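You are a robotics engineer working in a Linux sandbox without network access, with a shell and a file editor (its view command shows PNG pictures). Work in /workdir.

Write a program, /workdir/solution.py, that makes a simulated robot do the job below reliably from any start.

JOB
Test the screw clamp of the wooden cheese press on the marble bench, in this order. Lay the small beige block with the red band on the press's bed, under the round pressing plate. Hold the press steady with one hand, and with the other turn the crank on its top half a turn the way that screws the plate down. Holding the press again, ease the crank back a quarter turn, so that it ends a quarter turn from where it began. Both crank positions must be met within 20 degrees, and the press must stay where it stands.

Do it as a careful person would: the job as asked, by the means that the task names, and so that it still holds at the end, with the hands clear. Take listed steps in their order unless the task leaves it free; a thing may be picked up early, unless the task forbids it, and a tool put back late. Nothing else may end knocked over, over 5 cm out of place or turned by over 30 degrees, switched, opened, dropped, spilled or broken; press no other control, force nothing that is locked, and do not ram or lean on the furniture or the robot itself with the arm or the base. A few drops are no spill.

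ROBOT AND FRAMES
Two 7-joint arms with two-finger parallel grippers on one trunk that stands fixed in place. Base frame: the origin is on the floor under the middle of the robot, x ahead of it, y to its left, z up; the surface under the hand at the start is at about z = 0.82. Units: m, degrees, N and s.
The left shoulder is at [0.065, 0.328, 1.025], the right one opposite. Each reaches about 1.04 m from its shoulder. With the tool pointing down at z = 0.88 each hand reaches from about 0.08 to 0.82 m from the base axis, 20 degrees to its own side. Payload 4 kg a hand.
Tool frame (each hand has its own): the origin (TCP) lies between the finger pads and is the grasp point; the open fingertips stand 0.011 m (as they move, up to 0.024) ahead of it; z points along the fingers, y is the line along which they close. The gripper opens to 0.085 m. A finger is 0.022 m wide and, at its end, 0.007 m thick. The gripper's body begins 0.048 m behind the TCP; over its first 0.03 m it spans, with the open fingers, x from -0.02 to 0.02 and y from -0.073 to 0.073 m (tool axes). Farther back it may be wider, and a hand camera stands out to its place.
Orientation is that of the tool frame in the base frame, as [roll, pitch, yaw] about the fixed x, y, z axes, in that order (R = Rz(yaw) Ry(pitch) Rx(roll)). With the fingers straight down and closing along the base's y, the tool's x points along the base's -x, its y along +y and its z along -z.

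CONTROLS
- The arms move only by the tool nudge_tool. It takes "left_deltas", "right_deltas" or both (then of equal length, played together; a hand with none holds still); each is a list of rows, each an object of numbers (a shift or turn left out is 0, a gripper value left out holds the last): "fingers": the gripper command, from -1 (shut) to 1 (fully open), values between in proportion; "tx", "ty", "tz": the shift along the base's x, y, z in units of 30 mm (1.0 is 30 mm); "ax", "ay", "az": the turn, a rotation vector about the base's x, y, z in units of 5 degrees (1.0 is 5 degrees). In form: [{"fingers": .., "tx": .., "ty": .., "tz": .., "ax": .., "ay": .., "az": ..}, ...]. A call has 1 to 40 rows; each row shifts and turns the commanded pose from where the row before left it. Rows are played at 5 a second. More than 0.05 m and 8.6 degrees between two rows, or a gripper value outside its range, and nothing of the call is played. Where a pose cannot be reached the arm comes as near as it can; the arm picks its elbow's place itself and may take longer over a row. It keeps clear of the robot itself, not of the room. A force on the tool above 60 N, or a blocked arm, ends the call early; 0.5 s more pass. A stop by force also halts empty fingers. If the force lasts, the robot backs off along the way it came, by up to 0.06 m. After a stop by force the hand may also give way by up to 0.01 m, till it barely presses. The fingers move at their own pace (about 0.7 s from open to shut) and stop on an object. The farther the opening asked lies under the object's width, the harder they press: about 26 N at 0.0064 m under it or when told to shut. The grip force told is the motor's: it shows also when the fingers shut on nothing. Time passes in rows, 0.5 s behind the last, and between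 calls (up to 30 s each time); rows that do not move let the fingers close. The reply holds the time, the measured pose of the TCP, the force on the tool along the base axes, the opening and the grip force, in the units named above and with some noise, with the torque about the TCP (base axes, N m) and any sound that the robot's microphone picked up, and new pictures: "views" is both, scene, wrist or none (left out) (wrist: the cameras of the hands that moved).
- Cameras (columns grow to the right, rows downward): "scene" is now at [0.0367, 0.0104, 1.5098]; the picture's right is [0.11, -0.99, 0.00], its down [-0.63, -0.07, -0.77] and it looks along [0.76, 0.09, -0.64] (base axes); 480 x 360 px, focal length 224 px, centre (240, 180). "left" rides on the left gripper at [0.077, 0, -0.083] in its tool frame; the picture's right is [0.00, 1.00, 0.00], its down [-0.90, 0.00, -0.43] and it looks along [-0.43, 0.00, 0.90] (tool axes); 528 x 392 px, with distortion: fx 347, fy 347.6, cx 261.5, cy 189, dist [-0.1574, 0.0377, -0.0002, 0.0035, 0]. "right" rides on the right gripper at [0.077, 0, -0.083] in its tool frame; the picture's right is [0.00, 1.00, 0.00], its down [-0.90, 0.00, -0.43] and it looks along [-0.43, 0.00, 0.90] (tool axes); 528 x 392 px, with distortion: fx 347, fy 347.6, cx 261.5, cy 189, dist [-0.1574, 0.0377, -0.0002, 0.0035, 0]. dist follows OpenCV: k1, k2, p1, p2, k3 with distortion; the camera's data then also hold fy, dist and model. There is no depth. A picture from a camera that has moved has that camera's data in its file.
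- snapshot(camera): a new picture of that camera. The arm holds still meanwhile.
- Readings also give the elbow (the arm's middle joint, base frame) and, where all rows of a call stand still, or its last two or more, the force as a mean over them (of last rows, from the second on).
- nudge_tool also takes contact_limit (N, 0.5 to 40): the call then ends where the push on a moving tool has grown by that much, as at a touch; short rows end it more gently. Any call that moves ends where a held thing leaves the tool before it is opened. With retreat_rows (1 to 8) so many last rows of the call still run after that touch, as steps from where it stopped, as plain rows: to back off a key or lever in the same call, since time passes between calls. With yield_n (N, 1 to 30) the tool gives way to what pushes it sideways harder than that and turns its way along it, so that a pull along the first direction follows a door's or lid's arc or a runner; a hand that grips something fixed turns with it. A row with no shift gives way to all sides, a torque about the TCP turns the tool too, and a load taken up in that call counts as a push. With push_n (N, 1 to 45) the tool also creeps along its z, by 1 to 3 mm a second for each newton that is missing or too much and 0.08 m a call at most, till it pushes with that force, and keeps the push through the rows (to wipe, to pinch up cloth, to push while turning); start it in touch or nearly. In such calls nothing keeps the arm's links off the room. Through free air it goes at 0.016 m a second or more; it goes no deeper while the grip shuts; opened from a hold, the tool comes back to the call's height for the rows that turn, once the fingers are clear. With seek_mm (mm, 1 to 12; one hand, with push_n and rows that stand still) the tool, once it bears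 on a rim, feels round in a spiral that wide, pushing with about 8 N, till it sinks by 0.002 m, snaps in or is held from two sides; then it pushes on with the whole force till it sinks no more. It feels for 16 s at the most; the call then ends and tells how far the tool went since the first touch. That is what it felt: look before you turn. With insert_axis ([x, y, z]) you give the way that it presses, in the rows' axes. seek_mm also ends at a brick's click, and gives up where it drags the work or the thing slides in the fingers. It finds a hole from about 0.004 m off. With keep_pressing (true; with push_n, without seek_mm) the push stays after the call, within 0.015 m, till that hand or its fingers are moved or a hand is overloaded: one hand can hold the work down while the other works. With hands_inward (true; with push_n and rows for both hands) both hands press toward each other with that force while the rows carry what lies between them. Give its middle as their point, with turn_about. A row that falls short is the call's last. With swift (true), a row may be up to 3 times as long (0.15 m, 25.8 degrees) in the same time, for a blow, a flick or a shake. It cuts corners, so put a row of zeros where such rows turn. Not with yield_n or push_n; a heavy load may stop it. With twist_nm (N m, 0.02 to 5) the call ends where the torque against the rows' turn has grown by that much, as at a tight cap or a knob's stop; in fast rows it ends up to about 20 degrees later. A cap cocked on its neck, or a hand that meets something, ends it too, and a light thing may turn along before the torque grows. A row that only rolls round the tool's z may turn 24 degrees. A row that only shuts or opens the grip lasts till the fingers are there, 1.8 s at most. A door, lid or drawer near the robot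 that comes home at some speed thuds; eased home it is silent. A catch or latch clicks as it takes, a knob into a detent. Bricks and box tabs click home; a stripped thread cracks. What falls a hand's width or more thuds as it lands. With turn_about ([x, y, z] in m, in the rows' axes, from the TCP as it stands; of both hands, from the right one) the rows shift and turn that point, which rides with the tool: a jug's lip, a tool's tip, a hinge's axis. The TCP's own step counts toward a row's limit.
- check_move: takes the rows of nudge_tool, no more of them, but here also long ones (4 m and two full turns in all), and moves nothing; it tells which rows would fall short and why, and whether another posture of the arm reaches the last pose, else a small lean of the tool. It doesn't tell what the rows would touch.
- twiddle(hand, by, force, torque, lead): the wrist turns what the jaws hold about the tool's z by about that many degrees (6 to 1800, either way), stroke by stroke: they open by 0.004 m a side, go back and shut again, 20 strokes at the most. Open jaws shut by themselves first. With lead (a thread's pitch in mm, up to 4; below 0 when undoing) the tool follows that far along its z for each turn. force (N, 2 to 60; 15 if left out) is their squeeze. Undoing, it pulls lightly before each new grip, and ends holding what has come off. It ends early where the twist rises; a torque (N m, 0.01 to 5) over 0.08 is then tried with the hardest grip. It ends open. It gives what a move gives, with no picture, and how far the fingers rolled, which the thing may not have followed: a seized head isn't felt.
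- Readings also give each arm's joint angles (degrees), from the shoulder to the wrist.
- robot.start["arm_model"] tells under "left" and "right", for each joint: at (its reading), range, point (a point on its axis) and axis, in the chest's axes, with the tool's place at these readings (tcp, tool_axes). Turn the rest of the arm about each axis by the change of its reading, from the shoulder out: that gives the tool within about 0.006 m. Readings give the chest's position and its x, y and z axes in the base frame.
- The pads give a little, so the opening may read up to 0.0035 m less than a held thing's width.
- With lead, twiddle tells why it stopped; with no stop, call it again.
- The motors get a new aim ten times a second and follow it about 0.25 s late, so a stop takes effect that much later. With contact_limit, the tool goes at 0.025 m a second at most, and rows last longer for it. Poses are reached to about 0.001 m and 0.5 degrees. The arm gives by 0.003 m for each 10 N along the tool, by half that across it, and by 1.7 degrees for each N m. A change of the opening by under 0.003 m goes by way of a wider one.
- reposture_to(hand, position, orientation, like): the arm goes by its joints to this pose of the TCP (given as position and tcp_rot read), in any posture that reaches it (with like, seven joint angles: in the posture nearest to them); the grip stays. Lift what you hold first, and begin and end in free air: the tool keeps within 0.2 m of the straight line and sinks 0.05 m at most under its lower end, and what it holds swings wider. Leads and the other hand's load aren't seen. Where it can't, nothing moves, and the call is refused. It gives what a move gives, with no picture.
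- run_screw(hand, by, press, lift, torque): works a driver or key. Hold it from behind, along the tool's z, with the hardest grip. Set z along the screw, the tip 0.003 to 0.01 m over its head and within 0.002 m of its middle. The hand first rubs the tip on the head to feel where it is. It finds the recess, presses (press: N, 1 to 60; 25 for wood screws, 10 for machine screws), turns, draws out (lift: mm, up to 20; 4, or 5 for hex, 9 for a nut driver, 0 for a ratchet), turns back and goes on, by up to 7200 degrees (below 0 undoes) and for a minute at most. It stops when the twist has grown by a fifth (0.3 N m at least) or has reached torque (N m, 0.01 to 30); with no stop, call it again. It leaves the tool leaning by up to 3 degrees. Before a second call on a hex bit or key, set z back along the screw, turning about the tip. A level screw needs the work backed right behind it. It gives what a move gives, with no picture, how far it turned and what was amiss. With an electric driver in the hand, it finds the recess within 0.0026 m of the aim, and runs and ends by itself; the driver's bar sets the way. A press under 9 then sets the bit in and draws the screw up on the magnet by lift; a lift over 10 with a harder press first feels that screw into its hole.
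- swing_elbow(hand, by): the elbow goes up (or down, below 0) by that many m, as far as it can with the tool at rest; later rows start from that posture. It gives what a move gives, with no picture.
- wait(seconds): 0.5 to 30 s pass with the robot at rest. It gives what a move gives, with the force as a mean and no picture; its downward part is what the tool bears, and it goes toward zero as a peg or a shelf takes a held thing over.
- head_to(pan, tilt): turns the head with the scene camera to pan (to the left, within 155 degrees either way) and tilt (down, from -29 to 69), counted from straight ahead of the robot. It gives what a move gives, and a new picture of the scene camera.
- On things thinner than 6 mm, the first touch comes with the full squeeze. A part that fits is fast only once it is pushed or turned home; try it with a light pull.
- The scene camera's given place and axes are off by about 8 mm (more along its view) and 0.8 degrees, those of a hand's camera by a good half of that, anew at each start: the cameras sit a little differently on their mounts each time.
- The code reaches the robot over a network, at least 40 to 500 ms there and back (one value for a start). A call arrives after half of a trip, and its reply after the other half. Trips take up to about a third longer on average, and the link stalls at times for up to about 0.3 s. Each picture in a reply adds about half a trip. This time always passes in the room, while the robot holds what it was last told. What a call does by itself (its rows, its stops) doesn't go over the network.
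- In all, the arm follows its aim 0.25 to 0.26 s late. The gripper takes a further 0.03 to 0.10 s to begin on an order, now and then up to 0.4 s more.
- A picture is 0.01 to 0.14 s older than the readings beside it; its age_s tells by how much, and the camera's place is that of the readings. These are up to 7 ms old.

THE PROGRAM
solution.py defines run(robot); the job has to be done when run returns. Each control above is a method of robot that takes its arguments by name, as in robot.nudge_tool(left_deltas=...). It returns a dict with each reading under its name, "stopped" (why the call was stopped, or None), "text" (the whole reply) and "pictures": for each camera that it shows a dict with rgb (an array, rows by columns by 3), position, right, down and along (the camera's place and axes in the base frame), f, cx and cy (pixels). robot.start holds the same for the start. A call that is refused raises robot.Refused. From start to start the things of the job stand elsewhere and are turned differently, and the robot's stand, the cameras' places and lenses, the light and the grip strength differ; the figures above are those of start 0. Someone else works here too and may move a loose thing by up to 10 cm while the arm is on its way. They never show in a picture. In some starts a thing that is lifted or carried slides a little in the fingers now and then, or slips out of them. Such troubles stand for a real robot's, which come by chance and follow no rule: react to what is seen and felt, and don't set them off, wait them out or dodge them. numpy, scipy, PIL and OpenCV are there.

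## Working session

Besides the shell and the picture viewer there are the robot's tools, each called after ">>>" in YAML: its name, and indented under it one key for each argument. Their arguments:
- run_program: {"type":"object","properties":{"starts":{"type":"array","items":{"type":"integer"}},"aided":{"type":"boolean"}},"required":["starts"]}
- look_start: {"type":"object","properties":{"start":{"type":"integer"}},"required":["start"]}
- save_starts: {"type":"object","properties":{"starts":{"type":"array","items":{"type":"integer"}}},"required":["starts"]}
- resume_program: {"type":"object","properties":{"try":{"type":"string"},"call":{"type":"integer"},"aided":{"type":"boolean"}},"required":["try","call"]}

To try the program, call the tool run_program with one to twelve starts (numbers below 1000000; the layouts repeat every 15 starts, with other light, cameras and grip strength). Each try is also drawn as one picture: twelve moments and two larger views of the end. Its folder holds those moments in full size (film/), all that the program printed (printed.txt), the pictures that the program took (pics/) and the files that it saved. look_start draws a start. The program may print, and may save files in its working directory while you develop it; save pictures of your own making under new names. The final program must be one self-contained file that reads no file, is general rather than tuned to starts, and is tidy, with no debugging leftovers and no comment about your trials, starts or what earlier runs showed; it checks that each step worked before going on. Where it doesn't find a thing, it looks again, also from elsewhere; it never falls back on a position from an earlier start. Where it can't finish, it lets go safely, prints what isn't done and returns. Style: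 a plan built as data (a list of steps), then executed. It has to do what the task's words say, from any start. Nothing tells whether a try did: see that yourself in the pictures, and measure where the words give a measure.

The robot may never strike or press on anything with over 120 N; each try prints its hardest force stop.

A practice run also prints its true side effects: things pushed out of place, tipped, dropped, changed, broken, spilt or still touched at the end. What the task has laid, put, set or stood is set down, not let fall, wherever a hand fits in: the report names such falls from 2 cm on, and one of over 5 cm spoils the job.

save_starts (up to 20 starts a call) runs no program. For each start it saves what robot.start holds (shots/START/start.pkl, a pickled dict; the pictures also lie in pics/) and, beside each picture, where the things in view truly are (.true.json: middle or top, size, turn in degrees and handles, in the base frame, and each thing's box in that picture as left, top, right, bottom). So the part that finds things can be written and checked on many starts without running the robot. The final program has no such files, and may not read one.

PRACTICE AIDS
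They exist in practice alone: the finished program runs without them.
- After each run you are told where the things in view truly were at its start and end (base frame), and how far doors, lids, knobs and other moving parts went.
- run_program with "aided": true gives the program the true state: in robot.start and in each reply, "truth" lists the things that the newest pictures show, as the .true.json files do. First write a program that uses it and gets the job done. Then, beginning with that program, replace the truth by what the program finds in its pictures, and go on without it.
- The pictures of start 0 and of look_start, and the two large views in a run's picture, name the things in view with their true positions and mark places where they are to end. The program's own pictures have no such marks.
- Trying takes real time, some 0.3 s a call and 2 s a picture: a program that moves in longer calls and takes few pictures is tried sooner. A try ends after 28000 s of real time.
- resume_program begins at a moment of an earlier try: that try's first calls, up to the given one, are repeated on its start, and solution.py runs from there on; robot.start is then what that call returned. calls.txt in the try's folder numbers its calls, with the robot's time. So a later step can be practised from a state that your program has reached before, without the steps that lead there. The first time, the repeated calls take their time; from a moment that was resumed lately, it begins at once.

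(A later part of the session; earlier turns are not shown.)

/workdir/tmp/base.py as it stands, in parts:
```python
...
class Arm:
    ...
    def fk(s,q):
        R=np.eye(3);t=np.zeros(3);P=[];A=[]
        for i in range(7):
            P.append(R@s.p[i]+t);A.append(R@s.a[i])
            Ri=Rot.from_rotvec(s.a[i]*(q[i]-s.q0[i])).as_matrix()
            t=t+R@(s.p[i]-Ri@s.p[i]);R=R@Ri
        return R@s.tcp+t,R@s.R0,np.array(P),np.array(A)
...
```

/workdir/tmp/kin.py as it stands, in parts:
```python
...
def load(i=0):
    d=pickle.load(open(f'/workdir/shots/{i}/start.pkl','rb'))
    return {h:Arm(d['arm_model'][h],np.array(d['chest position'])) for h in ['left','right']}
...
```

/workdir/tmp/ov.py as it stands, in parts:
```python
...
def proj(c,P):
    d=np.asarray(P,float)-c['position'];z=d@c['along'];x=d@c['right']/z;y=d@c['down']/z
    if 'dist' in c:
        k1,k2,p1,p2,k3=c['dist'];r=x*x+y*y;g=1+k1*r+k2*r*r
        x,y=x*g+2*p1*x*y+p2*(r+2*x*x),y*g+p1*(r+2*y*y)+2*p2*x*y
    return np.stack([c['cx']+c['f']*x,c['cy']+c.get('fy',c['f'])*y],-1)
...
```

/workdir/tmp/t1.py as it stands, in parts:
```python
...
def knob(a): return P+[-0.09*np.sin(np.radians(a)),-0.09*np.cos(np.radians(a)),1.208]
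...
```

```bash
cd /workdir; ls runs/006_start5/film; cat > tmp/t2.py <<'E'
import sys;sys.path.insert(0,'tmp')
from base import *
from ov import proj
import cv2,glob
o=[]
for st,q1 in [(1,[16.1, -12.6, -13.7, 131.6, -46.3, -18.4, 38.1]),(5,[17.7, -12.5, -12.3, 132.0, -44.9, -19.2, 36.7])]:
    d=pickle.load(open(f'shots/{st}/start.pkl','rb'));A=Arm(d['arm_model']['left'],np.array(d['chest position']));c=d['pictures']['scene']
    Q=[A.fk(A.q0+(np.radians(q1)-A.q0)*t) for t in np.linspace(0,1,30)]
    print(np.array([q[0] for q in Q])[::4])
    fs=sorted(glob.glob(f'runs/006_start{st}/film/*.png')+glob.glob(f'runs/006_start{st}/film/*.jpg'))
    for f in fs[1:9:1]:
        im=cv2.resize(cv2.imread(f),(480,360))
        for pts,col in [([q[0] for q in Q],(0,255,0)),([q[2][5] for q in Q],(255,0,255))]:
            cv2.polylines(im,[proj(c,np.array(pts)).astype(np.int32)],False,col,1)
        o.append(im[:300,:330])
cv2.imwrite('tmp/m.png',np.vstack([np.hstack(o[i:i+4]) for i in range(0,16,4)]))
E
python3 tmp/t2.py
```

```text
00_0s.png
01_0s.png
02_0s.png
03_11s.png
04_11s.png
05_11s.png
06_11s.png
07_11s.png
08_11s.png
09_11s.png
10_11s.png
11_11s.png
[[0.3738 0.3355 1.1293]
 [0.3893 0.239  1.0877]
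 [0.3977 0.1572 1.0586]
 [0.4104 0.095  1.0461]
 [0.4321 0.0565 1.0545]
 [0.4597 0.0466 1.0855]
 [0.485  0.0702 1.1346]
 [0.4987 0.1299 1.1881]]
[[0.3734 0.3356 1.1292]
 [0.4198 0.3039 1.1249]
 [0.4585 0.2656 1.1333]
 [0.4861 0.2268 1.1501]
 [0.5023 0.1932 1.1697]
 [0.5089 0.1686 1.1867]
 [0.5084 0.1545 1.1974]
 [0.5023 0.1505 1.2005]]
```

View /workdir/tmp/m.png

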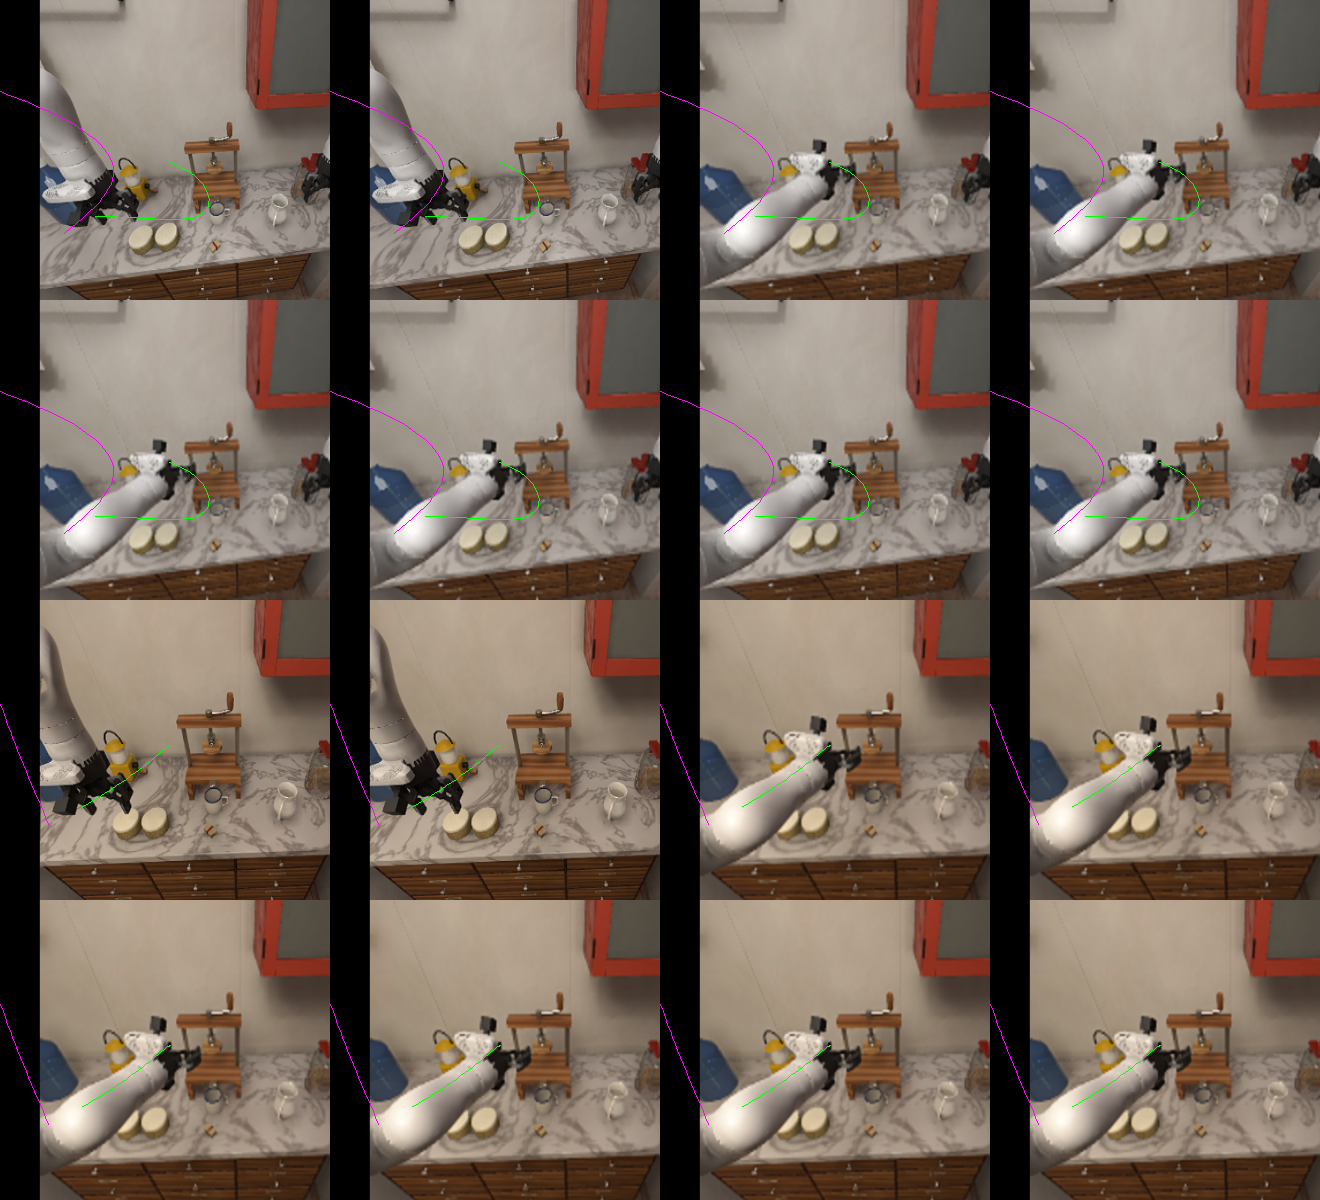

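Create /workdir/solution.py:
```python
"""Test the screw clamp of the cheese press.

The banded block is laid under the pressing plate. Then one hand holds a post of
the press while the other turns the crank half a turn down, and, after a new
hold, a quarter turn back. The steps are listed in PLAN at the end of the file.

Lengths are in metres and angles in degrees, in the robot's base frame.
"""
import itertools
from typing import NamedTuple

import cv2
import numpy as np
from scipy.ndimage import map_coordinates
from scipy.optimize import least_squares, minimize
from scipy.spatial import cKDTree
from scipy.spatial.transform import Rotation

UP = np.array([0.0, 0.0, 1.0])
BENCH_Z = 0.82

# The press, measured (back, left, up) from the point of the bench under its screw.
BED_TOP, BED_DEPTH, BED_WIDTH = 0.115, 0.09, 0.13
POST_OFFSET, POST_DIAMETER, POST_GRIP_HEIGHT = 0.115, 0.022, 0.19
CRANK_RADIUS, KNOB_DIAMETER, KNOB_GRIP_HEIGHT = 0.09, 0.029, 0.388
KNOB_PROFILE = ((0.0095, 0.357), (0.0142, 0.391), (0.0105, 0.411))
PLATE_PROFILE = ((0.0455, 0.1995), (0.0455, 0.214))
LANDING = (-0.058, 0.062)  # free spot on the bed's front, beside the plate

# The block's length, width and height: lying flat, on its side and on its end.
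BLOCK_RESTS = ((0.05, 0.032, 0.02), (0.05, 0.02, 0.032), (0.032, 0.02, 0.05))
BLOCK_ROUNDING = 0.003

# The hand, in its tool frame.
FULL_OPENING, FINGER_REACH, FINGER_HALF_WIDTH = 0.085, 0.024, 0.011
CAMERA_PLACE = np.array([0.077, 0.0, -0.083])
UNDER_PLATE_DIP = 30  # the hand fits between bed and plate at this dip

BLOCK_TOLERANCE = 0.012
CRANK_TOLERANCE = 6
TRIES = 4


class Unfinished(Exception):
    """A step could not be brought about."""


# ---------------------------------------------------------------- geometry

def heading_vector(angle):
    return np.array([np.cos(np.radians(angle)), np.sin(np.radians(angle)), 0.0])


def bearing(origin, target):
    return np.degrees(np.arctan2(target[1] - origin[1], target[0] - origin[0]))


def wrapped(angle, period=360):
    return (angle + period / 2) % period - period / 2


def level_axes(angle):
    return np.column_stack([heading_vector(angle), heading_vector(angle + 90), UP])


def grid(*ranges):
    return np.stack(np.meshgrid(*ranges, indexing="ij"), -1).reshape(-1, len(ranges))


def lathed(centre, profile):
    """Vertices of an upright round solid with the given (radius, height) profile."""
    ring = np.array([heading_vector(a) for a in range(0, 360, 12)])
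    return np.vstack([centre + radius * ring + height * UP for radius, height in profile])


class Pose(NamedTuple):
    point: np.ndarray
    axes: np.ndarray

    @staticmethod
    def aimed(point, azimuth, dip):
        """Fingers towards azimuth and dip below the level, closing level, camera on top."""
        ahead, (cos, sin, _) = heading_vector(azimuth), heading_vector(dip)
        x, z = sin * ahead + cos * UP, cos * ahead - sin * UP
        return Pose(np.asarray(point, float), np.column_stack([x, np.cross(z, x), z]))

    def shifted(self, shift):
        return Pose(self.point + shift, self.axes)

    def back(self, distance):
        return self.shifted(-distance * self.axes[:, 2])

    def up(self, distance):
        return self.shifted(distance * UP)

    def turn_to(self, other):
        return Rotation.from_matrix(other.axes @ self.axes.T).as_rotvec()


def subdivide(route, stride=0.02, turn=5):
    """The poses that follow route[0] along the route, in short even steps."""
    poses = []
    for a, b in zip(route, route[1:]):
        shift, spin = b.point - a.point, a.turn_to(b)
        steps = 1 + int(max(np.linalg.norm(shift) / stride, np.degrees(np.linalg.norm(spin)) / turn))
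        poses += [Pose(a.point + t * shift, Rotation.from_rotvec(t * spin).as_matrix() @ a.axes)
                  for t in np.arange(1, steps + 1) / steps]
    return poses


class Press(NamedTuple):
    x: float
    y: float
    heading: float  # from its front to its back
    crank: float = 0.0  # clockwise seen from above, from its right-hand side
    plate_drop: float = 0.0

    def place(self, local):
        return np.asarray(local) @ level_axes(self.heading).T + [self.x, self.y, BENCH_Z]

    def local(self, point):
        return (np.asarray(point) - [self.x, self.y, BENCH_Z]) @ level_axes(self.heading)

    def knob_offset(self):
        return CRANK_RADIUS * heading_vector(-90 - self.crank)

    def distance_to(self, other):
        return np.hypot(self.x - other.x, self.y - other.y)

    def is_over_bed(self, point):
        back, left, _ = self.local(point)
        return abs(back) < BED_DEPTH and abs(left) < BED_WIDTH

    def wooden_parts(self):
        """Vertices of bed, legs, beam, plate and, last, the crank's knob."""
        depth = (-0.0895, 0.0895)
        parts = [grid(depth, (-0.1293, 0.1293), (0.0905, 0.114)),
                 grid(depth, (0.106, 0.1293), (0, 0.0905)),
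                 grid(depth, (-0.106, -0.1293), (0, 0.0905)),
                 grid((-0.0243, 0.0243), (-0.1343, 0.1343), (0.3005, 0.329)),
                 lathed(-self.plate_drop * UP, PLATE_PROFILE),
                 lathed(self.knob_offset(), KNOB_PROFILE)]
        return [self.place(part) for part in parts]

    def cloud(self):
        """Points on all of the press, for keeping clear of it."""
        def span(low, high):
            return np.linspace(low, high, 2 + int((high - low) / 0.012))

        def rod(centre, radius, low, high):
            return lathed(np.array(centre), [(radius, z) for z in span(low, high)])

        depth = span(-BED_DEPTH, BED_DEPTH)
        return self.place(np.vstack([
            grid(depth, span(-BED_WIDTH, BED_WIDTH), (0.09, BED_TOP)),
            grid(depth, (-BED_WIDTH, -0.105, 0.105, BED_WIDTH), span(0, 0.09)),
            grid(span(-0.125, -BED_DEPTH), span(-0.016, 0.016), (0.1,)),
            grid(span(-0.025, 0.025), span(-0.135, 0.135), span(0.3, 0.33)),
            rod((0, POST_OFFSET, 0), POST_DIAMETER / 2, BED_TOP, 0.3),
            rod((0, -POST_OFFSET, 0), POST_DIAMETER / 2, BED_TOP, 0.3),
            rod((0, 0, -self.plate_drop), 0.046, 0.199, 0.215),
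            rod((0, 0, 0), 0.02, 0.2, 0.35),
            rod(self.knob_offset(), KNOB_DIAMETER / 2, 0.35, 0.412)]))


class Block(NamedTuple):
    foot: np.ndarray  # the middle of its underside
    yaw: float = 0.0
    size: tuple = BLOCK_RESTS[0]

    @property
    def lies_flat(self):
        return self.size == BLOCK_RESTS[0]

    @property
    def on_bed(self):
        return self.foot[2] > BENCH_Z + BED_TOP / 2

    def corners(self, inset=0.0):
        half = np.array(self.size) / 2
        box = grid(*[(inset - h, h - inset) for h in half])
        return box @ level_axes(self.yaw).T + self.foot + half[2] * UP


# -------------------------------------------------------------- perception

def grey_tint(rgb):
    """The colour that a camera gives to the grey wall and bench."""
    pixels = rgb.reshape(-1, 3).astype(float)
    low, high = pixels.min(1), pixels.max(1)
    grey = pixels[(high < 1.45 * low) & (low > 50) & (high < 250)]
    tint = np.median(grey if len(grey) else pixels + 1, axis=0)
    return tint / tint.mean()


class View:
    """An undistorted, white-balanced picture with its camera."""

    def __init__(self, picture, tint, mount_error=(0, 0, 0)):
        self.axes = np.column_stack([picture["right"], picture["down"], picture["along"]])
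        self.origin = np.asarray(picture["position"]) + self.axes @ mount_error
        self.focal = np.array([picture["f"], picture.get("fy", picture["f"])])
        self.centre = np.array([picture["cx"], picture["cy"]]) - 0.5
        rgb = np.asarray(picture["rgb"], np.float32)
        if "dist" in picture:
            lens = np.diag([*self.focal, 1.0])
            lens[:2, 2] = self.centre
            rgb = cv2.undistort(rgb, lens, np.asarray(picture["dist"], float))
        red, green, blue = cv2.split(cv2.GaussianBlur(rgb, (0, 0), 0.6) / tint.astype(np.float32) + 2)
        self.light = (red + green + blue) / 3
        self.brown = red - blue
        reddish, yellowish = np.log(red / green), np.log(green / blue)
        self.saturation = reddish + yellowish
        self.wood = (reddish > 0.15) & (yellowish > 0.24) & (reddish - yellowish < 0.2)
        self.beige = (yellowish > 0.16) & (reddish < 0.16) & (yellowish - reddish > 0.08) & (green > 35)
        self.red = (reddish > 0.22) & (reddish - yellowish > 0.12) & (red > 30)

    def pixels_of(self, seen):
        """Pixels of points that are given in the camera's own frame."""
        return self.centre + self.focal * seen[..., :2] / np.maximum(seen[..., 2:], 1e-3)

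    def seen(self, points):
        return (points - self.origin) @ self.axes

    def project(self, points):
        return self.pixels_of(self.seen(points))

    def on_level(self, pixel, height):
        """Where the pixel's ray meets the level at that height, or None."""
        ray = self.axes @ [*((pixel - self.centre) / self.focal), 1]
        distance = (height - self.origin[2]) / ray[2] if ray[2] else -1
        return self.origin + distance * ray if distance > 0 else None


def sample(image, pixels, outside=np.nan):
    return map_coordinates(np.asarray(image, np.float32), [pixels[..., 1], pixels[..., 0]],
                           order=1, cval=outside)


def mount_error_from_fingers(view, tool, opening):
    """How far a hand camera sits from its stated place, from the outline of its dark pads."""
    run = np.linspace(0, 1, 8)[:, None]
    tip = [0.007, 1, 0.011] + run * [-0.014, 0, 0]
    underside = [-0.011, 1, 0.005] + run * [0, 0, -0.022]
    edges, outward = [], []
    for side, edge in itertools.product((1, -1), (tip, underside)):
        edges.append(view.seen(tool.point + (edge * [1, side * opening / 2, 1]) @ tool.axes.T))
        across = np.diff(view.pixels_of(edges[-1][[0, -1]]), axis=0)[0, ::-1] * [1, -1]
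        outward += [across / np.linalg.norm(across) * -side * np.sign(across[0])] * len(edge)
    edges, outward = np.vstack(edges), np.array(outward)

    def contrast(errors, gap):
        pixels = view.pixels_of(edges - errors[..., None, :])
        bright, dark = (sample(view.light, pixels + way * gap * outward) for way in (1, -1))
        return np.nan_to_num(np.tanh(3 * (bright - dark) / (bright + dark))).mean(-1)

    sideways = np.arange(-0.013, 0.0131, 0.001)
    errors = grid(sideways, sideways, 2 * sideways)
    rough = errors[contrast(errors, 3).argmax()]
    best = minimize(lambda error: -contrast(error, 1), rough, method="Nelder-Mead",
                    options={"initial_simplex": rough + 0.0006 * np.eye(4, 3), "xatol": 2e-5})
    return best.x if -best.fun > 0.2 else None


def spot_press(view):
    """The press's rough pose: where wood and gaps in the picture match its shape."""
    across = np.linspace(-0.115, 0.115, 7)
    wood = [grid((-0.024,), across, (0.315,)),
            grid((-0.09, -0.05, 0.0), across * 0.85, (0.11,)),
            grid((-0.09,), (-0.118, 0.118), (0.02, 0.045, 0.07))]
    gaps = [grid((0,), (-0.17, 0.17), (0.315, 0.26)),
            grid((0.03,), across[3:], (0.36,)),
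            grid((0,), (-0.08, 0.08), (0.255, 0.235)),
            grid((-0.09, -0.04), (-0.165, 0.165), (0.11,)),
            grid((-0.115,), across, (0,))]
    mask = cv2.GaussianBlur(view.wood.astype(np.float32), (0, 0), 1.5)
    places = grid(np.arange(0.4, 1.2, 0.01), np.arange(-0.7, 0.7, 0.01), (BENCH_Z,))
    places = places[sample(mask, view.project(places + 0.315 * UP), 0) > 0.3]
    best_score, best = 0.45, None
    for heading in range(-60, 61, 10) if len(places) else ():
        def shares(groups, unseen):
            return np.array([sample(mask, view.project(places[:, None] + g @ level_axes(heading).T),
                                    unseen).mean(1) for g in groups])
        scores = shares(wood, 0).mean(0) - 1.5 * shares(gaps, 0.3).mean(0)
        if scores.max() > best_score:
            best_score, best = scores.max(), Press(*places[scores.argmax(), :2], heading)
    return best


def spot_crank(view, press, angles):
    """The crank angle at which the knob covers most wood that the press's body doesn't explain."""
    def painted(parts):
        image = np.zeros(view.wood.shape, np.uint8)
        for part in parts:
            cv2.fillConvexPoly(image, cv2.convexHull(view.project(part).round().astype(np.int32)), 1)
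        return image

    body = cv2.dilate(painted(press.wooden_parts()[:-1]), np.ones((3, 3)))
    evidence = np.where(view.wood, 1.0 - body, -1.0)
    scores = [(evidence * painted(press._replace(crank=a).wooden_parts()[-1:])).sum() for a in angles]
    return float(angles[np.argmax(scores)]) if max(scores) > 0 else None


def outline_matches(view, parts, reach):
    """Pairs the outline of convex parts with edges from wood to grey, up to reach pixels away.

    Gives the weights of the vertices for each outline point, its normal, the edge's
    pixel and the index of its part.
    """
    pixels = view.project(np.vstack(parts))
    weights, normals, owners, first = [], [], [], 0
    for index, part in enumerate(parts):
        hull = first + cv2.convexHull(pixels[first:first + len(part)].astype(np.float32),
                                      returnPoints=False).ravel()
        first += len(part)
        for a, b in zip(hull, np.roll(hull, -1)):
            edge = pixels[b] - pixels[a]
            length = np.linalg.norm(edge)
            count = min(int(length / 4) + 1, 150)
            for t in (np.arange(count) + 0.5) / count:
                weights.append(np.bincount([a, b], [1 - t, t], len(pixels)))
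                normals.append(np.array([edge[1], -edge[0]]) / max(length, 1e-9))
                owners.append(index)
    weights, normals, owners = np.array(weights), np.array(normals), np.array(owners)
    offsets = np.arange(-reach - 2, reach + 2.1, 0.5)
    lines = (weights @ pixels)[:, None] + offsets[:, None] * normals[:, None]
    saturation, brown = sample(view.saturation, lines), sample(view.brown, lines)
    fall = np.nan_to_num(brown[:, :-2] - brown[:, 2:])
    fall[:, :2] = fall[:, -2:] = 0
    peak = fall.argmax(1)
    rows = np.arange(len(peak))
    is_edge = ((saturation[rows, np.maximum(peak - 3, 0)] > 0.4)
               & (saturation[rows, np.minimum(peak + 5, len(offsets) - 1)] < 0.3))
    near = np.maximum(fall, 1e-6) * (abs(np.arange(fall.shape[1]) - peak[:, None]) <= 3)
    edges = weights @ pixels + ((near @ offsets[1:-1]) / near.sum(1))[:, None] * normals
    return weights[is_edge], normals[is_edge], edges[is_edge], owners[is_edge]


def fit_press(view, guess, reaches=(14, 8, 4, 3)):
    """Fits the press's outline to the picture. Gives the pose, or None, and whether the knob was seen.

    The camera may also tilt a little about the fingers, on which it was aligned.
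    """
    spread = np.array([0.02, 0.02, 5, 15, 0.005, 0.008, 0.008, 0.008])
    pivot = np.array([0, 0, 0.11])
    start, change = np.array([*guess, 0, 0, 0]), np.zeros(8)

    def vertex_pixels(change):
        values = start + change * spread
        seen = view.seen(np.vstack(Press(*values[:5]).wooden_parts()))
        return view.pixels_of(Rotation.from_rotvec(values[5:]).apply(seen - pivot) + pivot)

    for reach in reaches:
        press = Press(*(start + change * spread)[:5])
        weights, normals, edges, owners = outline_matches(view, press.wooden_parts(), reach)
        if len(edges) < 30:
            return None, False
        fit = least_squares(lambda c: np.r_[((weights @ vertex_pixels(c) - edges) * normals).sum(1), c],
                            change, loss="soft_l1" if reach > 8 else "cauchy", f_scale=0.3 * reach)
        change = fit.x
    agree = abs(fit.fun[:len(edges)]) < 1.2
    if agree.sum() < 30 or agree.mean() < 0.6:
        return None, False
    return Press(*(start + change * spread)[:5]), (agree & (owners == owners.max())).sum() >= 8 and owners.max() == 5


def fit_block(view, outline, foot, sizes):
    """The block near foot whose silhouette matches the outline best, and the misfit in metres."""
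    directions = np.array([heading_vector(a)[:2] for a in range(0, 360, 15)]).T
    extents = (outline @ directions).max(0) + 0.3
    scale = view.focal[0] / view.seen(foot)[2]

    def misfit(values, size):
        block = Block(foot + [values[0], values[1], 0], values[2], size)
        model = (view.project(block.corners(BLOCK_ROUNDING)) @ directions).max(0)
        return (model - extents) / scale + BLOCK_ROUNDING

    fits = [(least_squares(misfit, [0, 0, yaw], x_scale=[0.01, 0.01, 20], args=(size,)), size)
            for size in sizes for yaw in (20, 80, 140)]
    fit, size = min(fits, key=lambda pair: pair[0].cost * (1 if pair[1] == BLOCK_RESTS[0] else 1.5))
    return Block(foot + [fit.x[0], fit.x[1], 0], fit.x[2], size), np.sqrt(np.mean(fit.fun ** 2))


def find_block(view, press, sizes=BLOCK_RESTS):
    """The beige block with its red band, on the bench or on the press's bed, or None."""
    either = cv2.morphologyEx((view.beige | view.red).astype(np.uint8), cv2.MORPH_CLOSE, np.ones((5, 5)))
    rows, columns = np.indices(either.shape)
    count, bands, stats, middles = cv2.connectedComponentsWithStats(view.red.astype(np.uint8))
    best, best_misfit = None, 1.0
    for band in range(1, count):
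        middle = view.on_level(middles[band], BENCH_Z + BED_TOP + 0.015)
        if middle is None or not press.is_over_bed(middle):
            middle = view.on_level(middles[band], BENCH_Z + 0.015)
        if middle is None or not (0.2 < middle[0] < press.x + 0.15 and abs(middle[1]) < 0.9):
            continue
        scale = view.focal[0] / view.seen(middle)[2]
        if not 3e-5 < stats[band, cv2.CC_STAT_AREA] / scale ** 2 < 8e-4:
            continue
        close = np.hypot(columns - middles[band][0], rows - middles[band][1]) < 0.037 * scale + 1
        labels = cv2.connectedComponents(either * close)[1]
        blob = (labels == labels[bands == band].max()) & (labels > 0)
        if (blob & view.beige).sum() < max(2e-4 * scale ** 2, 0.35 * blob.sum()):
            continue
        outline = cv2.convexHull(cv2.findNonZero(blob.astype(np.uint8)))[:, 0]
        block, misfit = fit_block(view, outline, middle - 0.015 * UP, sizes)
        if misfit < min(best_misfit, 0.002 + 1 / scale):
            best, best_misfit = block, misfit
    return best


def standing_things(views, block):
    """Points on whatever else stands around the block: where all views show the same above the bench."""
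    def mean(image):
        return cv2.blur(image, (9, 9))

    offsets = np.arange(-0.22, 0.22, 0.002)
    cells = (block.foot * [1, 1, 0] + grid(offsets, offsets, (BENCH_Z,))).reshape(len(offsets), -1, 3)
    heights = np.arange(0, 0.15, 0.005)
    agreement = []
    for height in heights:
        patches = [sample(view.light, view.project(cells + height * UP), 0) for view in views]
        in_all = cv2.erode(np.min(patches, axis=0), np.ones((11, 11))) > 0
        spreads = [np.sqrt(np.maximum(mean(p * p) - mean(p) ** 2, 0) + 4) for p in patches]
        agreement.append(in_all * np.min(
            [(mean(patches[i] * patches[j]) - mean(patches[i]) * mean(patches[j])) / (spreads[i] * spreads[j])
             for i, j in itertools.combinations(range(len(views)), 2)], axis=0))
    agreement = np.array(agreement)
    tops = heights[agreement.argmax(0)]
    stands = (agreement.max(0) > np.maximum(0.85, agreement[:2].max(0) + 0.15)) & (tops > 0.02)
    stands &= (abs((cells - block.foot) @ level_axes(block.yaw))[..., :2]
               > np.array(block.size[:2]) / 2 + 0.012).any(-1)
    stands = cv2.morphologyEx(stands.astype(np.uint8), cv2.MORPH_OPEN, np.ones((3, 3))) > 0
    feet, tops = cells[::2, ::2][stands[::2, ::2]], tops[::2, ::2][stands[::2, ::2]]
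    return np.vstack([feet + (tops * share)[:, None] * UP for share in np.linspace(0.2, 1, 7)])


# ------------------------------------------------------------------ motion

def hand_clearance(points, axes, obstacles, opening=FULL_OPENING, fingertips=True):
    """The hand's distance from a tree of obstacle points, for each of the given poses."""
    balls = [(0, 0, -0.125, 0.046), (0, 0, -0.17, 0.047), (0, 0, -0.22, 0.048), (0, 0, -0.29, 0.06),
             (0.08, 0, -0.097, 0.019), (-0.045, 0, -0.1, 0.026)]
    for side in (1, -1):
        pad = side * opening / 2
        balls += [(0.062, side * 0.025, -0.15, 0.022), (0, side * 0.035, -0.085, 0.024),
                  (0, side * 0.052, -0.06, 0.021), (0, pad + side * 0.012, -0.032, 0.018)]
        if fingertips:
            balls += [(0, pad + side * 0.006, -0.01, 0.012), (0, pad + side * 0.002, 0.01, 0.009)]
    balls = np.array(balls)
    centres = points[..., None, :] + balls[:, :3] @ np.swapaxes(axes, -1, -2)
    return (obstacles.query(centres, distance_upper_bound=0.4)[0] - balls[:, 3]).min(-1)


class Arm:
    """Kinematics of one arm, for many postures (rows of joint angles in radians) at once."""

    def __init__(self, model, chest, chest_axes):
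        self.zero = np.radians(model["at"])
        self.low, self.high = np.radians(model["range"]).T
        self.points = chest + np.array(model["point"]) @ chest_axes
        self.axes = np.array(model["axis"]) @ chest_axes
        self.tool = Pose(chest + np.array(model["tcp"]) @ chest_axes,
                         (np.array(model["tool_axes"]) @ chest_axes).T)
        self.shoulder = self.points[1]

    def frames(self, postures):
        """The tool's points and axes, and the joints' points and axes."""
        turn, shift = np.tile(np.eye(3), (len(postures), 1, 1)), np.zeros((len(postures), 3))
        points, axes = [], []
        for point, axis, angle in zip(self.points, self.axes, (postures - self.zero).T):
            points.append(turn @ point + shift)
            axes.append(turn @ axis)
            turn = turn @ Rotation.from_rotvec(np.outer(angle, axis)).as_matrix()
            shift = points[-1] - turn @ point
        return turn @ self.tool.point + shift, turn @ self.tool.axes, np.stack(points, 1), np.stack(axes, 1)

    def skeleton(self, postures):
        """Points along the links, from the middle of the upper arm to the gripper's body."""
        tool, _, joints, _ = self.frames(postures)
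        links = np.concatenate([joints[:, 2:], (joints[:, 6:] + tool[:, None]) / 2], 1)
        return np.concatenate([links, (links[:, 1:] + links[:, :-1]) / 2], 1)

    def solve(self, postures, pose, rounds):
        """Moves the postures to the pose by the least joint travel. Gives them and their errors."""
        for _ in range(rounds):
            tool, tool_axes, joints, axes = self.frames(postures)
            spin = Rotation.from_matrix(pose.axes @ tool_axes.transpose(0, 2, 1)).as_rotvec()
            error = np.hstack([pose.point - tool, 0.3 * spin])
            effect = np.concatenate([np.cross(axes, tool[:, None] - joints), 0.3 * axes], 2)
            step = effect @ np.linalg.solve(effect.transpose(0, 2, 1) @ effect + 1e-4 * np.eye(6),
                                            error[..., None])
            postures = np.clip(postures + np.clip(step[..., 0], -0.4, 0.4), self.low, self.high)
        return postures, np.linalg.norm(error, axis=1)

    def postures_for(self, pose):
        """A spread of postures that reach the pose with the elbow high."""
        seeds = np.random.default_rng(0).uniform(self.low, self.high, (400, 7)) * [1, 0.5, 1, 1, 1, 0.7, 0.8]
        postures, errors = self.solve(seeds, pose, 30)
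        elbows = self.frames(postures)[2][:, 3]
        return postures[(errors < 5e-4) & (elbows[:, 2] > self.shoulder[2] + 0.15)]

    def route_costs(self, postures, route, robot_body):
        """How awkward the route is from each posture; infinite where it cannot be followed."""
        travel, strain = np.zeros(len(postures)), np.zeros(len(postures))
        for pose in subdivide(route):
            after, errors = self.solve(postures, pose, 3)
            step = np.linalg.norm(after - postures, axis=1)
            postures, travel = after, travel + step
            skeleton = self.skeleton(postures)
            margins = np.array([
                (np.minimum(postures - self.low, self.high - postures).min(1) - 0.06) / 0.3,
                (postures[:, 3] - 0.3) / 0.3,
                (0.6 - step) / 0.4,
                (skeleton[:, 1, 2] - self.shoulder[2] - 0.12) / 0.1,
                (robot_body.query(skeleton)[0].min(1) - 0.12) / 0.1,
                (0.003 - errors) / 0.002]).min(0)
            strain = np.maximum(strain, np.where(margins < 0, np.inf, 1 - margins))
        return travel + 8 * strain


class Link:
    """The robot, with its newest readings."""

    def __init__(self, robot):
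        self.robot = robot
        self.readings = dict(robot.start)

    def call(self, control, **arguments):
        reply = getattr(self.robot, control)(**arguments)
        self.readings.update(reply)
        return reply


class Hand:
    """One arm with its gripper and camera."""

    def __init__(self, link, name):
        self.link, self.name = link, name
        self.side = 1 if name == "left" else -1
        start = link.readings
        self.arm = Arm(start["arm_model"][name], np.array(start["chest position"]),
                       np.array(start["chest axes"]))
        self.tint = self.mount_error = None
        self.holding = None

    def reading(self, what):
        return np.array(self.link.readings[f"{self.name}_{what}"], float)

    @property
    def pose(self):
        return Pose(self.reading("position"),
                    Rotation.from_euler("xyz", self.reading("tcp_rot"), degrees=True).as_matrix())

    @property
    def posture(self):
        return np.radians(self.reading("joint angles"))[None]

    def grips(self, width):
        return abs(self.reading("gripper_width") + 0.002 - width) < 0.006 and self.reading("finger_force") > 4

    def play(self, rows, **options):
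        """Plays the rows; False if they were stopped."""
        for first in range(0, len(rows), 40):
            reply = self.link.call("nudge_tool", **{f"{self.name}_deltas": rows[first:first + 40]}, **options)
            if reply["stopped"]:
                return False
        return True

    def move(self, *route, stride=0.025, guard=None):
        """Goes straight from pose to pose, stopping at a push of guard newtons. True on arrival."""
        poses = [self.pose] + subdivide([self.pose, *route], stride, 6)
        rows = [dict(zip(("tx", "ty", "tz", "ax", "ay", "az"),
                         np.r_[(b.point - a.point) / 0.03, np.degrees(a.turn_to(b)) / 5].tolist()))
                for a, b in zip(poses, poses[1:])]
        played = self.play(rows + [{}], **({"contact_limit": guard} if guard else {}))
        return played and np.linalg.norm(self.pose.point - route[-1].point) < 0.012

    def set_fingers(self, *openings):
        self.play([{"fingers": float(min(2 * opening / FULL_OPENING - 1, 1))} for opening in openings])

    def close_on(self, width, squeeze):
        """Shuts the fingers, slowly where they meet a thing of that width. True if they hold it."""
        self.set_fingers(*(width + np.arange(0.012, 0, -0.004)), *[width - squeeze] * 3)
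        return self.grips(width)

    def reposture(self, pose, posture):
        orientation = Rotation.from_matrix(pose.axes).as_euler("xyz", degrees=True)
        try:
            self.link.call("reposture_to", hand=self.name, position=pose.point.tolist(),
                           orientation=orientation.tolist(), like=np.degrees(posture).tolist())
        except self.link.robot.Refused:
            return False
        return np.linalg.norm(self.pose.point - pose.point) < 0.012

    def swing_clearances(self, postures, pose, obstacles):
        """The hand's least distance from the obstacles while the joints swing to each posture."""
        here, shares = self.pose, np.linspace(0, 1, 20)[:, None]
        swings = self.posture + shares * (postures - self.posture)[:, None]
        points, axes, _, _ = self.arm.frames(swings.reshape(-1, 7))
        simulated = hand_clearance(points, axes, obstacles).reshape(len(postures), -1).min(1)
        points = points.reshape(len(postures), -1, 3)
        line = here.point + shares * (pose.point - here.point)
        # A swing that strays too far is replaced by the robot's own, within 0.2 m of the line.
        direct = ((cKDTree(line).query(points)[0].max(1) < 0.18)
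                  & (points[..., 2].min(1) > line[:, 2].min() - 0.04))
        return np.where(direct, simulated, obstacles.query(line)[0].min() - 0.2)

    def enter(self, route, obstacles, robot_body):
        """Goes to route[0] in a posture that can follow the rest. False if there is none."""
        way = subdivide([self.pose, route[0]])
        clearances = hand_clearance(np.array([p.point for p in way]), np.array([p.axes for p in way]), obstacles)
        cost = np.inf
        if clearances.min() > min(0.02, clearances[0] - 0.003, clearances[-1] - 0.003):
            cost = self.arm.route_costs(self.posture, [self.pose, *route], robot_body)[0]
        postures = self.arm.postures_for(route[0])
        if len(postures):
            postures = postures[self.swing_clearances(postures, route[0], obstacles) > 0.05]
        if len(postures):
            costs = (self.arm.route_costs(postures, [route[0], *route], robot_body)
                     + np.linalg.norm(postures - self.posture, axis=1) + 4)
            for best in np.argsort(costs)[:3]:
                if costs[best] < cost and self.reposture(route[0], postures[best]):
                    return True
        return cost < np.inf and self.move(route[0])

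    def look(self):
        picture = self.link.call("snapshot", camera=self.name)["pictures"][self.name]
        if self.tint is None:
            self.tint = grey_tint(np.asarray(picture["rgb"]))
        if self.mount_error is None and self.reading("gripper_width") > FULL_OPENING - 0.002:
            self.mount_error = mount_error_from_fingers(View(picture, self.tint), self.pose, FULL_OPENING)
        return View(picture, self.tint, np.zeros(3) if self.mount_error is None else self.mount_error)


class Grasp(NamedTuple):
    """A way to take the block and the way that it is to be put down again."""
    side: int  # quarter turns from the block's length to the direction of the fingers
    dip: float
    put_azimuth: float
    put_dip: float
    goal: np.ndarray

    def width(self, block):
        return block.size[1 - self.side % 2]

    def opening(self, block):
        return min(self.width(block) + 0.026, FULL_OPENING)

    def pose_at(self, block, foot, azimuth, dip):
        """The fingertips reach to just above the ground, with the pads around the block's middle."""
        cos, sin, _ = heading_vector(self.dip)
        height = FINGER_REACH * sin + FINGER_HALF_WIDTH * cos + block.size[2] / 2 - 0.008
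        return Pose.aimed(foot - 0.007 * heading_vector(azimuth) + height * UP, azimuth, dip)

    def take(self, block):
        return self.pose_at(block, block.foot, block.yaw + 90 * self.side, self.dip)

    def put(self, block):
        return self.pose_at(block, self.goal, self.put_azimuth, self.put_dip)


# --------------------------------------------------------------------- job

class Job:
    """What is known about the scene, and the steps that change it."""

    def __init__(self, robot):
        self.link = Link(robot)
        self.hands = [Hand(self.link, "left"), Hand(self.link, "right")]
        self.scene_tint = grey_tint(np.asarray(robot.start["pictures"]["scene"]["rgb"]))
        self.press = self.holder = self.cranker = self.crank_zero = None

    # Getting about

    def other(self, hand):
        return self.hands[hand is self.hands[0]]

    def enter(self, hand, route):
        other = self.other(hand)
        mast = grid((-0.03, 0.03), (0,), np.arange(0.9, 1.6, 0.05))
        robot_body = cKDTree(np.vstack([mast, other.arm.skeleton(other.posture)[0]]))
        press = self.press or Press(0.7, 0, 0)
        return hand.enter(route, cKDTree(press.cloud()), robot_body)

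    def rest_pose(self, hand):
        """Raised on the hand's own side, with its camera on the press."""
        point = np.array([0.42, 0.36 * hand.side, 1.22])
        azimuth = bearing(point, self.press) if self.press else -25 * hand.side
        return Pose.aimed(point, np.clip(azimuth, -55, 55), 15)

    def rest(self, hand):
        pose = self.rest_pose(hand)
        if np.linalg.norm(hand.pose.point - pose.point) < 0.01 and np.linalg.norm(hand.pose.turn_to(pose)) < 0.1:
            return
        for _ in range(TRIES):
            if self.enter(hand, [pose]):
                return
            hand.move(hand.pose.back(0.04).up(0.02), guard=5)
        raise Unfinished(f"the {hand.name} hand cannot get back to its resting place")

    # Looking

    def scene_views(self):
        """Pictures of the head camera: as it stands, then turned to several sides."""
        yield View(self.link.call("snapshot", camera="scene")["pictures"]["scene"], self.scene_tint)
        for pan, tilt in ((0, 52), (35, 42), (-35, 42), (0, 38)):
            yield View(self.link.call("head_to", pan=pan, tilt=tilt)["pictures"]["scene"], self.scene_tint)

    def measure_press(self, view, guess, crank_range=40):
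        """Takes the press's pose from the view. Gives whether the body, and the knob, were seen."""
        press, knob_seen = fit_press(view, guess)
        if press and crank_range:
            crank = spot_crank(view, press, guess.crank + np.arange(-crank_range, crank_range, 3))
            if crank is not None:
                press, knob_seen = fit_press(view, press._replace(crank=crank), (6, 3, 3))
        if press:
            self.press = press if knob_seen else press._replace(crank=guess.crank)
        return press is not None, knob_seen

    def survey_press(self, hand):
        """Measures the press from the hand's resting place, wherever it stands. True if it was seen."""
        self.rest(hand)
        view = hand.look()
        if self.press and all(self.measure_press(view, self.press, 180)):
            return True
        rough = spot_press(view)
        crank = self.press.crank if self.press else 0
        return rough is not None and all(self.measure_press(view, rough._replace(crank=crank), 180))

    def find_press(self):
        self.press = spot_press(View(self.link.readings["pictures"]["scene"], self.scene_tint))
        for hand in self.hands:
            self.rest(hand)
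        views = self.scene_views()
        while not any([self.survey_press(hand) for hand in self.hands[::-1]]):
            self.press = next(filter(None, map(spot_press, views)), None)
            if self.press is None:
                raise Unfinished("the press is not in sight")
        self.cranker, self.holder = self.hands if self.press.y >= 0 else self.hands[::-1]

    def bed_view_pose(self, hand, foot):
        """Low in front of the press, from where the camera sees in under the plate."""
        return Pose.aimed(foot + 0.025 * UP, self.press.heading - 20 * hand.side, 22).back(0.13)

    def overhead_poses(self, hand, foot):
        """Three poses side by side from which the camera looks down on that place of the bench."""
        back, left, _ = self.press.local(foot)
        camera = self.press.place([min(back - 0.02, -0.23), left, 0.31])
        pose = Pose.aimed(camera, bearing(hand.arm.shoulder, foot), 55)
        pose = pose.shifted(-pose.axes @ CAMERA_PLACE)
        ahead, aside = np.cross(UP, pose.axes[:, 1]), pose.axes[:, 1]
        return [pose.shifted(shift) for shift in (0.025 * aside, -0.025 * aside, 0.04 * ahead)]

    def inspect(self, hand, foot):
        """Looks for the block around foot. Gives it, or None, and points on what stands near it."""
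        nothing = np.zeros((0, 3))
        if Block(foot).on_bed:
            if not self.enter(hand, [self.bed_view_pose(hand, foot)]):
                return None, nothing
            view = hand.look()
            self.measure_press(view, self.press, 0)
            return find_block(view, self.press), nothing
        poses = self.overhead_poses(hand, foot)
        onward = Pose.aimed(foot + 0.03 * UP, bearing(hand.arm.shoulder, foot), 55)
        if not (self.enter(hand, poses + [onward]) or self.enter(hand, poses)):
            return None, nothing
        views = [hand.look()]
        block = find_block(views[0], self.press)
        if block is None or block.on_bed or np.linalg.norm(block.foot - foot) > 0.05:
            return block, None
        views += [hand.look() for pose in poses[1:] if hand.move(pose)]
        block = find_block(views[-1], self.press) or block
        return block, standing_things(views, block) if len(views) == 3 else nothing

    def block_leads(self, last_place):
        """Places at which to look for the block, the likeliest first."""
        if last_place is not None:
            yield last_place
        for hand in self.hands:
            self.rest(hand)
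        for view in self.scene_views():
            block = find_block(view, self.press, BLOCK_RESTS[:1])
            if block:
                yield block.foot
        yield self.press.place([0, 0, BED_TOP])
        for left in (0, -0.22, 0.22, -0.44, 0.44):
            yield self.press.place([-0.21, left, 0])

    def handiest(self, foot):
        """The hand for which that place is at the most comfortable distance."""
        return min(self.hands, key=lambda hand: abs(np.linalg.norm((foot - hand.arm.shoulder)[:2]) - 0.64))

    def locate_block(self, last_place, preferred):
        """Gives a hand that sees the block closely, the block, and points on what stands near it."""
        for foot in self.block_leads(last_place):
            hand = preferred or self.handiest(foot)
            self.rest(self.other(hand))
            for _ in range(TRIES):
                block, clutter = self.inspect(hand, foot)
                if block is None:
                    break
                if clutter is not None:
                    return hand, block, clutter
                foot = block.foot
        raise Unfinished("the block is not in sight")

    # Moving the block

    def grasps(self, hand, block, clutter):
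        """The ways in which the hand can take the block without touching anything, the best first.

        A steep grasp clears the things on the bench but not the plate, so the block is first
        landed on the bed's front and taken again with a flat hand. One that stands on edge is
        tipped over on the way.
        """
        landing = self.press.place([LANDING[0], LANDING[1] * hand.side, BED_TOP])
        if not block.lies_flat:
            ways = [(dip, dip - 55, landing, 0.05 * abs(dip - 80)) for dip in (85, 75, 65)]
        elif block.on_bed:
            ways = [(UNDER_PLATE_DIP, UNDER_PLATE_DIP, self.press.place([0, 0, BED_TOP]), 0)]
        else:
            ways = [(dip, dip, landing, 0.03 * abs(dip - 52)) for dip in (62, 52, 42)]
        obstacles = cKDTree(np.vstack([self.press.cloud(), clutter]))
        natural = bearing(hand.arm.shoulder, block.foot)
        ranked = []
        for side, (dip, put_dip, goal, cost), slant in itertools.product(
                range(4) if block.lies_flat else (1, 3), ways, (20, 32)):
            grasp = Grasp(side, dip, self.press.heading - slant * hand.side, put_dip, goal)
            take = grasp.take(block)
            points = np.array([take.point, take.back(0.03).point, take.back(0.06).point, take.up(0.02).point])
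            clearance = hand_clearance(points, take.axes, obstacles, grasp.opening(block), not block.on_bed).min()
            awkward = abs(wrapped(block.yaw + 90 * side - natural))
            if clearance > 0 and awkward < 110:
                cost += awkward / 40 + 0.3 * (side % 2) + slant / 20 + 250 * max(0.02 - clearance, 0)
                ranked.append((cost, grasp))
        return [grasp for _, grasp in sorted(ranked, key=lambda pair: pair[0])]

    def carry_route(self, hand, block, grasp):
        """From the grasp to just above the goal; from the bench it leads round the cup at the spout."""
        take, put = grasp.take(block), grasp.put(block)
        if block.on_bed:
            lift = 0.008 if block.lies_flat else 0.02
            return [take.up(lift), put.up(lift)]
        over = put.up(0.025)
        gate = self.press.place([-0.22, 0.11 * hand.side, over.point[2] - BENCH_Z])
        return [take.up(gate[2] - take.point[2]), Pose(gate, put.axes), over]

    def approach_block(self, hand, block, clutter):
        """Brings the open hand before the block. Gives the grasp that it is ready for, or None."""
        for grasp in self.grasps(hand, block, clutter):
            take, put = grasp.take(block), grasp.put(block)
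            route = [take.back(0.09), take, *self.carry_route(hand, block, grasp), put, put.back(0.06),
                     self.bed_view_pose(hand, grasp.goal)]
            entry = take.back(0.09) if block.on_bed else take.back(0.09).up(0.09)
            if self.enter(hand, [entry] + route):
                hand.set_fingers(grasp.opening(block))
                return grasp if hand.move(route[0]) else None
        return None

    def take_block(self, hand, block, grasp):
        """Closes the hand on the block, if it still lies as planned. Gives the block as last seen."""
        for distance in (0.035, 0):
            seen = find_block(hand.look(), self.press, [block.size])
            if seen is None:
                return block
            seen = seen._replace(yaw=block.yaw + wrapped(seen.yaw - block.yaw, 180))
            if np.linalg.norm(seen.foot - block.foot) > 0.015 or abs(seen.yaw - block.yaw) > 15:
                return seen
            block = seen
            if not hand.move(grasp.take(block).back(distance), guard=4):
                return block
        if hand.close_on(grasp.width(block), 0.012):
            hand.holding = "block"
        return block

    def set_down(self, hand, depth):
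        """Lowers the hand by at most depth until what it holds bears on something, and opens it."""
        hand.move(hand.pose.up(-depth), stride=0.002, guard=3)
        hand.set_fingers(hand.reading("gripper_width") + 0.022)
        hand.holding = None

    def carry_block(self, hand, block, grasp):
        """Takes the held block to the grasp's goal. Gives the place where it should now be."""
        *free, over = self.carry_route(hand, block, grasp)
        width = grasp.width(block)
        arrived = hand.move(*free) and hand.grips(width) and hand.move(over, guard=6)
        if not hand.grips(width):
            print("The block slipped out of the fingers.")
            hand.holding = None
            below = hand.pose.point * [1, 1, 0] + BENCH_Z * UP
            return below + BED_TOP * UP * self.press.is_over_bed(below)
        if arrived:
            self.set_down(hand, over.point[2] - grasp.put(block).point[2] + 0.015)
            return grasp.goal
        hand.move(free[0], grasp.take(block).up(0.01), guard=8)
        self.set_down(hand, 0.02)
        return block.foot

    def lay_block(self):
        place = hand = None
        for _ in range(3 * TRIES):
            hand, block, clutter = self.locate_block(place, hand)
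            place = block.foot
            off_centre = np.linalg.norm(self.press.local(place)[:2])
            if block.on_bed and block.lies_flat and off_centre < BLOCK_TOLERANCE:
                print(f"The block lies {1000 * off_centre:.0f} mm from the middle of the bed.")
                return
            grasp = self.approach_block(hand, block, clutter)
            if grasp is None:
                hand = self.other(hand)
                continue
            block = self.take_block(hand, block, grasp)
            place = self.carry_block(hand, block, grasp) if hand.holding else block.foot
            if hand.reading("finger_force") > 4:
                hand.set_fingers(grasp.opening(block))
            hand.move(hand.pose.back(0.06), guard=8)
            if not Block(place).on_bed:
                hand.move(hand.pose.up(max(BENCH_Z + 0.18 - hand.pose.point[2], 0)))
        raise Unfinished("the block could not be brought under the plate")

    # Holding the press and turning its crank

    def post_pose(self, slant):
        side = self.holder.side
        post = self.press.place([0, POST_OFFSET * side, POST_GRIP_HEIGHT])
        return Pose.aimed(post, self.press.heading - slant * side, 15).back(0.003)

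    def hold_press(self):
        hand = self.holder
        self.rest(self.cranker) if self.crank_zero is None else None
        for _ in range(TRIES):
            slant = next((s for s in (30, 15, 45) if self.enter(
                hand, [self.post_pose(s).back(0.17), self.post_pose(s)])), None)
            if slant is not None and self.measure_press(hand.look(), self.press, 0)[0]:
                hand.set_fingers(0.065)
                if (hand.move(self.post_pose(slant).back(0.05)) and hand.move(self.post_pose(slant), guard=3)
                        and hand.close_on(POST_DIAMETER, 0.012)):
                    hand.holding = "press"
                    return
                self.let_go(hand)
            self.survey_press(hand)
        raise Unfinished("the press could not be held")

    def knob_pose(self, angle, slant):
        """The hand swings along with the crank, so that the knob turns less in the fingers."""
        offset = self.press._replace(crank=angle).knob_offset()
        azimuth = self.press.heading - slant * self.cranker.side - 15 * offset[1] / CRANK_RADIUS
        return Pose.aimed(self.press.place(offset + KNOB_GRIP_HEIGHT * UP), azimuth, 15)

    def crank_arc(self, target, slant):
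        steps = 1 + int(abs(target - self.press.crank) / 5)
        return [self.knob_pose(angle, slant) for angle in np.linspace(self.press.crank, target, steps + 1)]

    def face_crank(self, turned):
        """Brings the hand before the knob, ready to turn it, and measures the crank. Gives the hand's slant."""
        hand = self.cranker
        for _ in range(TRIES):
            zero = self.press.crank if self.crank_zero is None else self.crank_zero
            for slant in (25, 12, 38, 0):
                arc = self.crank_arc(zero + turned, slant)
                if self.enter(hand, [arc[0].back(0.17), *arc, arc[-1].back(0.17)]):
                    before = self.press
                    if (all(self.measure_press(hand.look(), before))
                            and abs(self.press.crank - before.crank) < 25):
                        return slant
                    break
            self.survey_press(hand)
        raise Unfinished("the crank could not be seen or reached")

    def turn_crank(self, turned):
        """Turns the crank until it stands that far, clockwise, from where it began."""
        hand = self.cranker
        for tries_left in range(TRIES, -1, -1):
            slant = self.face_crank(turned)
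            if self.crank_zero is None:
                self.crank_zero = self.press.crank
            if abs(self.press.crank - self.crank_zero - turned) < CRANK_TOLERANCE:
                print(f"The crank stands {self.press.crank - self.crank_zero:.0f} degrees from where it began.")
                return
            if not tries_left:
                break
            if not self.holder.grips(POST_DIAMETER):
                self.let_go(self.holder)
                self.hold_press()
            arc = self.crank_arc(self.crank_zero + turned, slant)
            hand.set_fingers(0.065)
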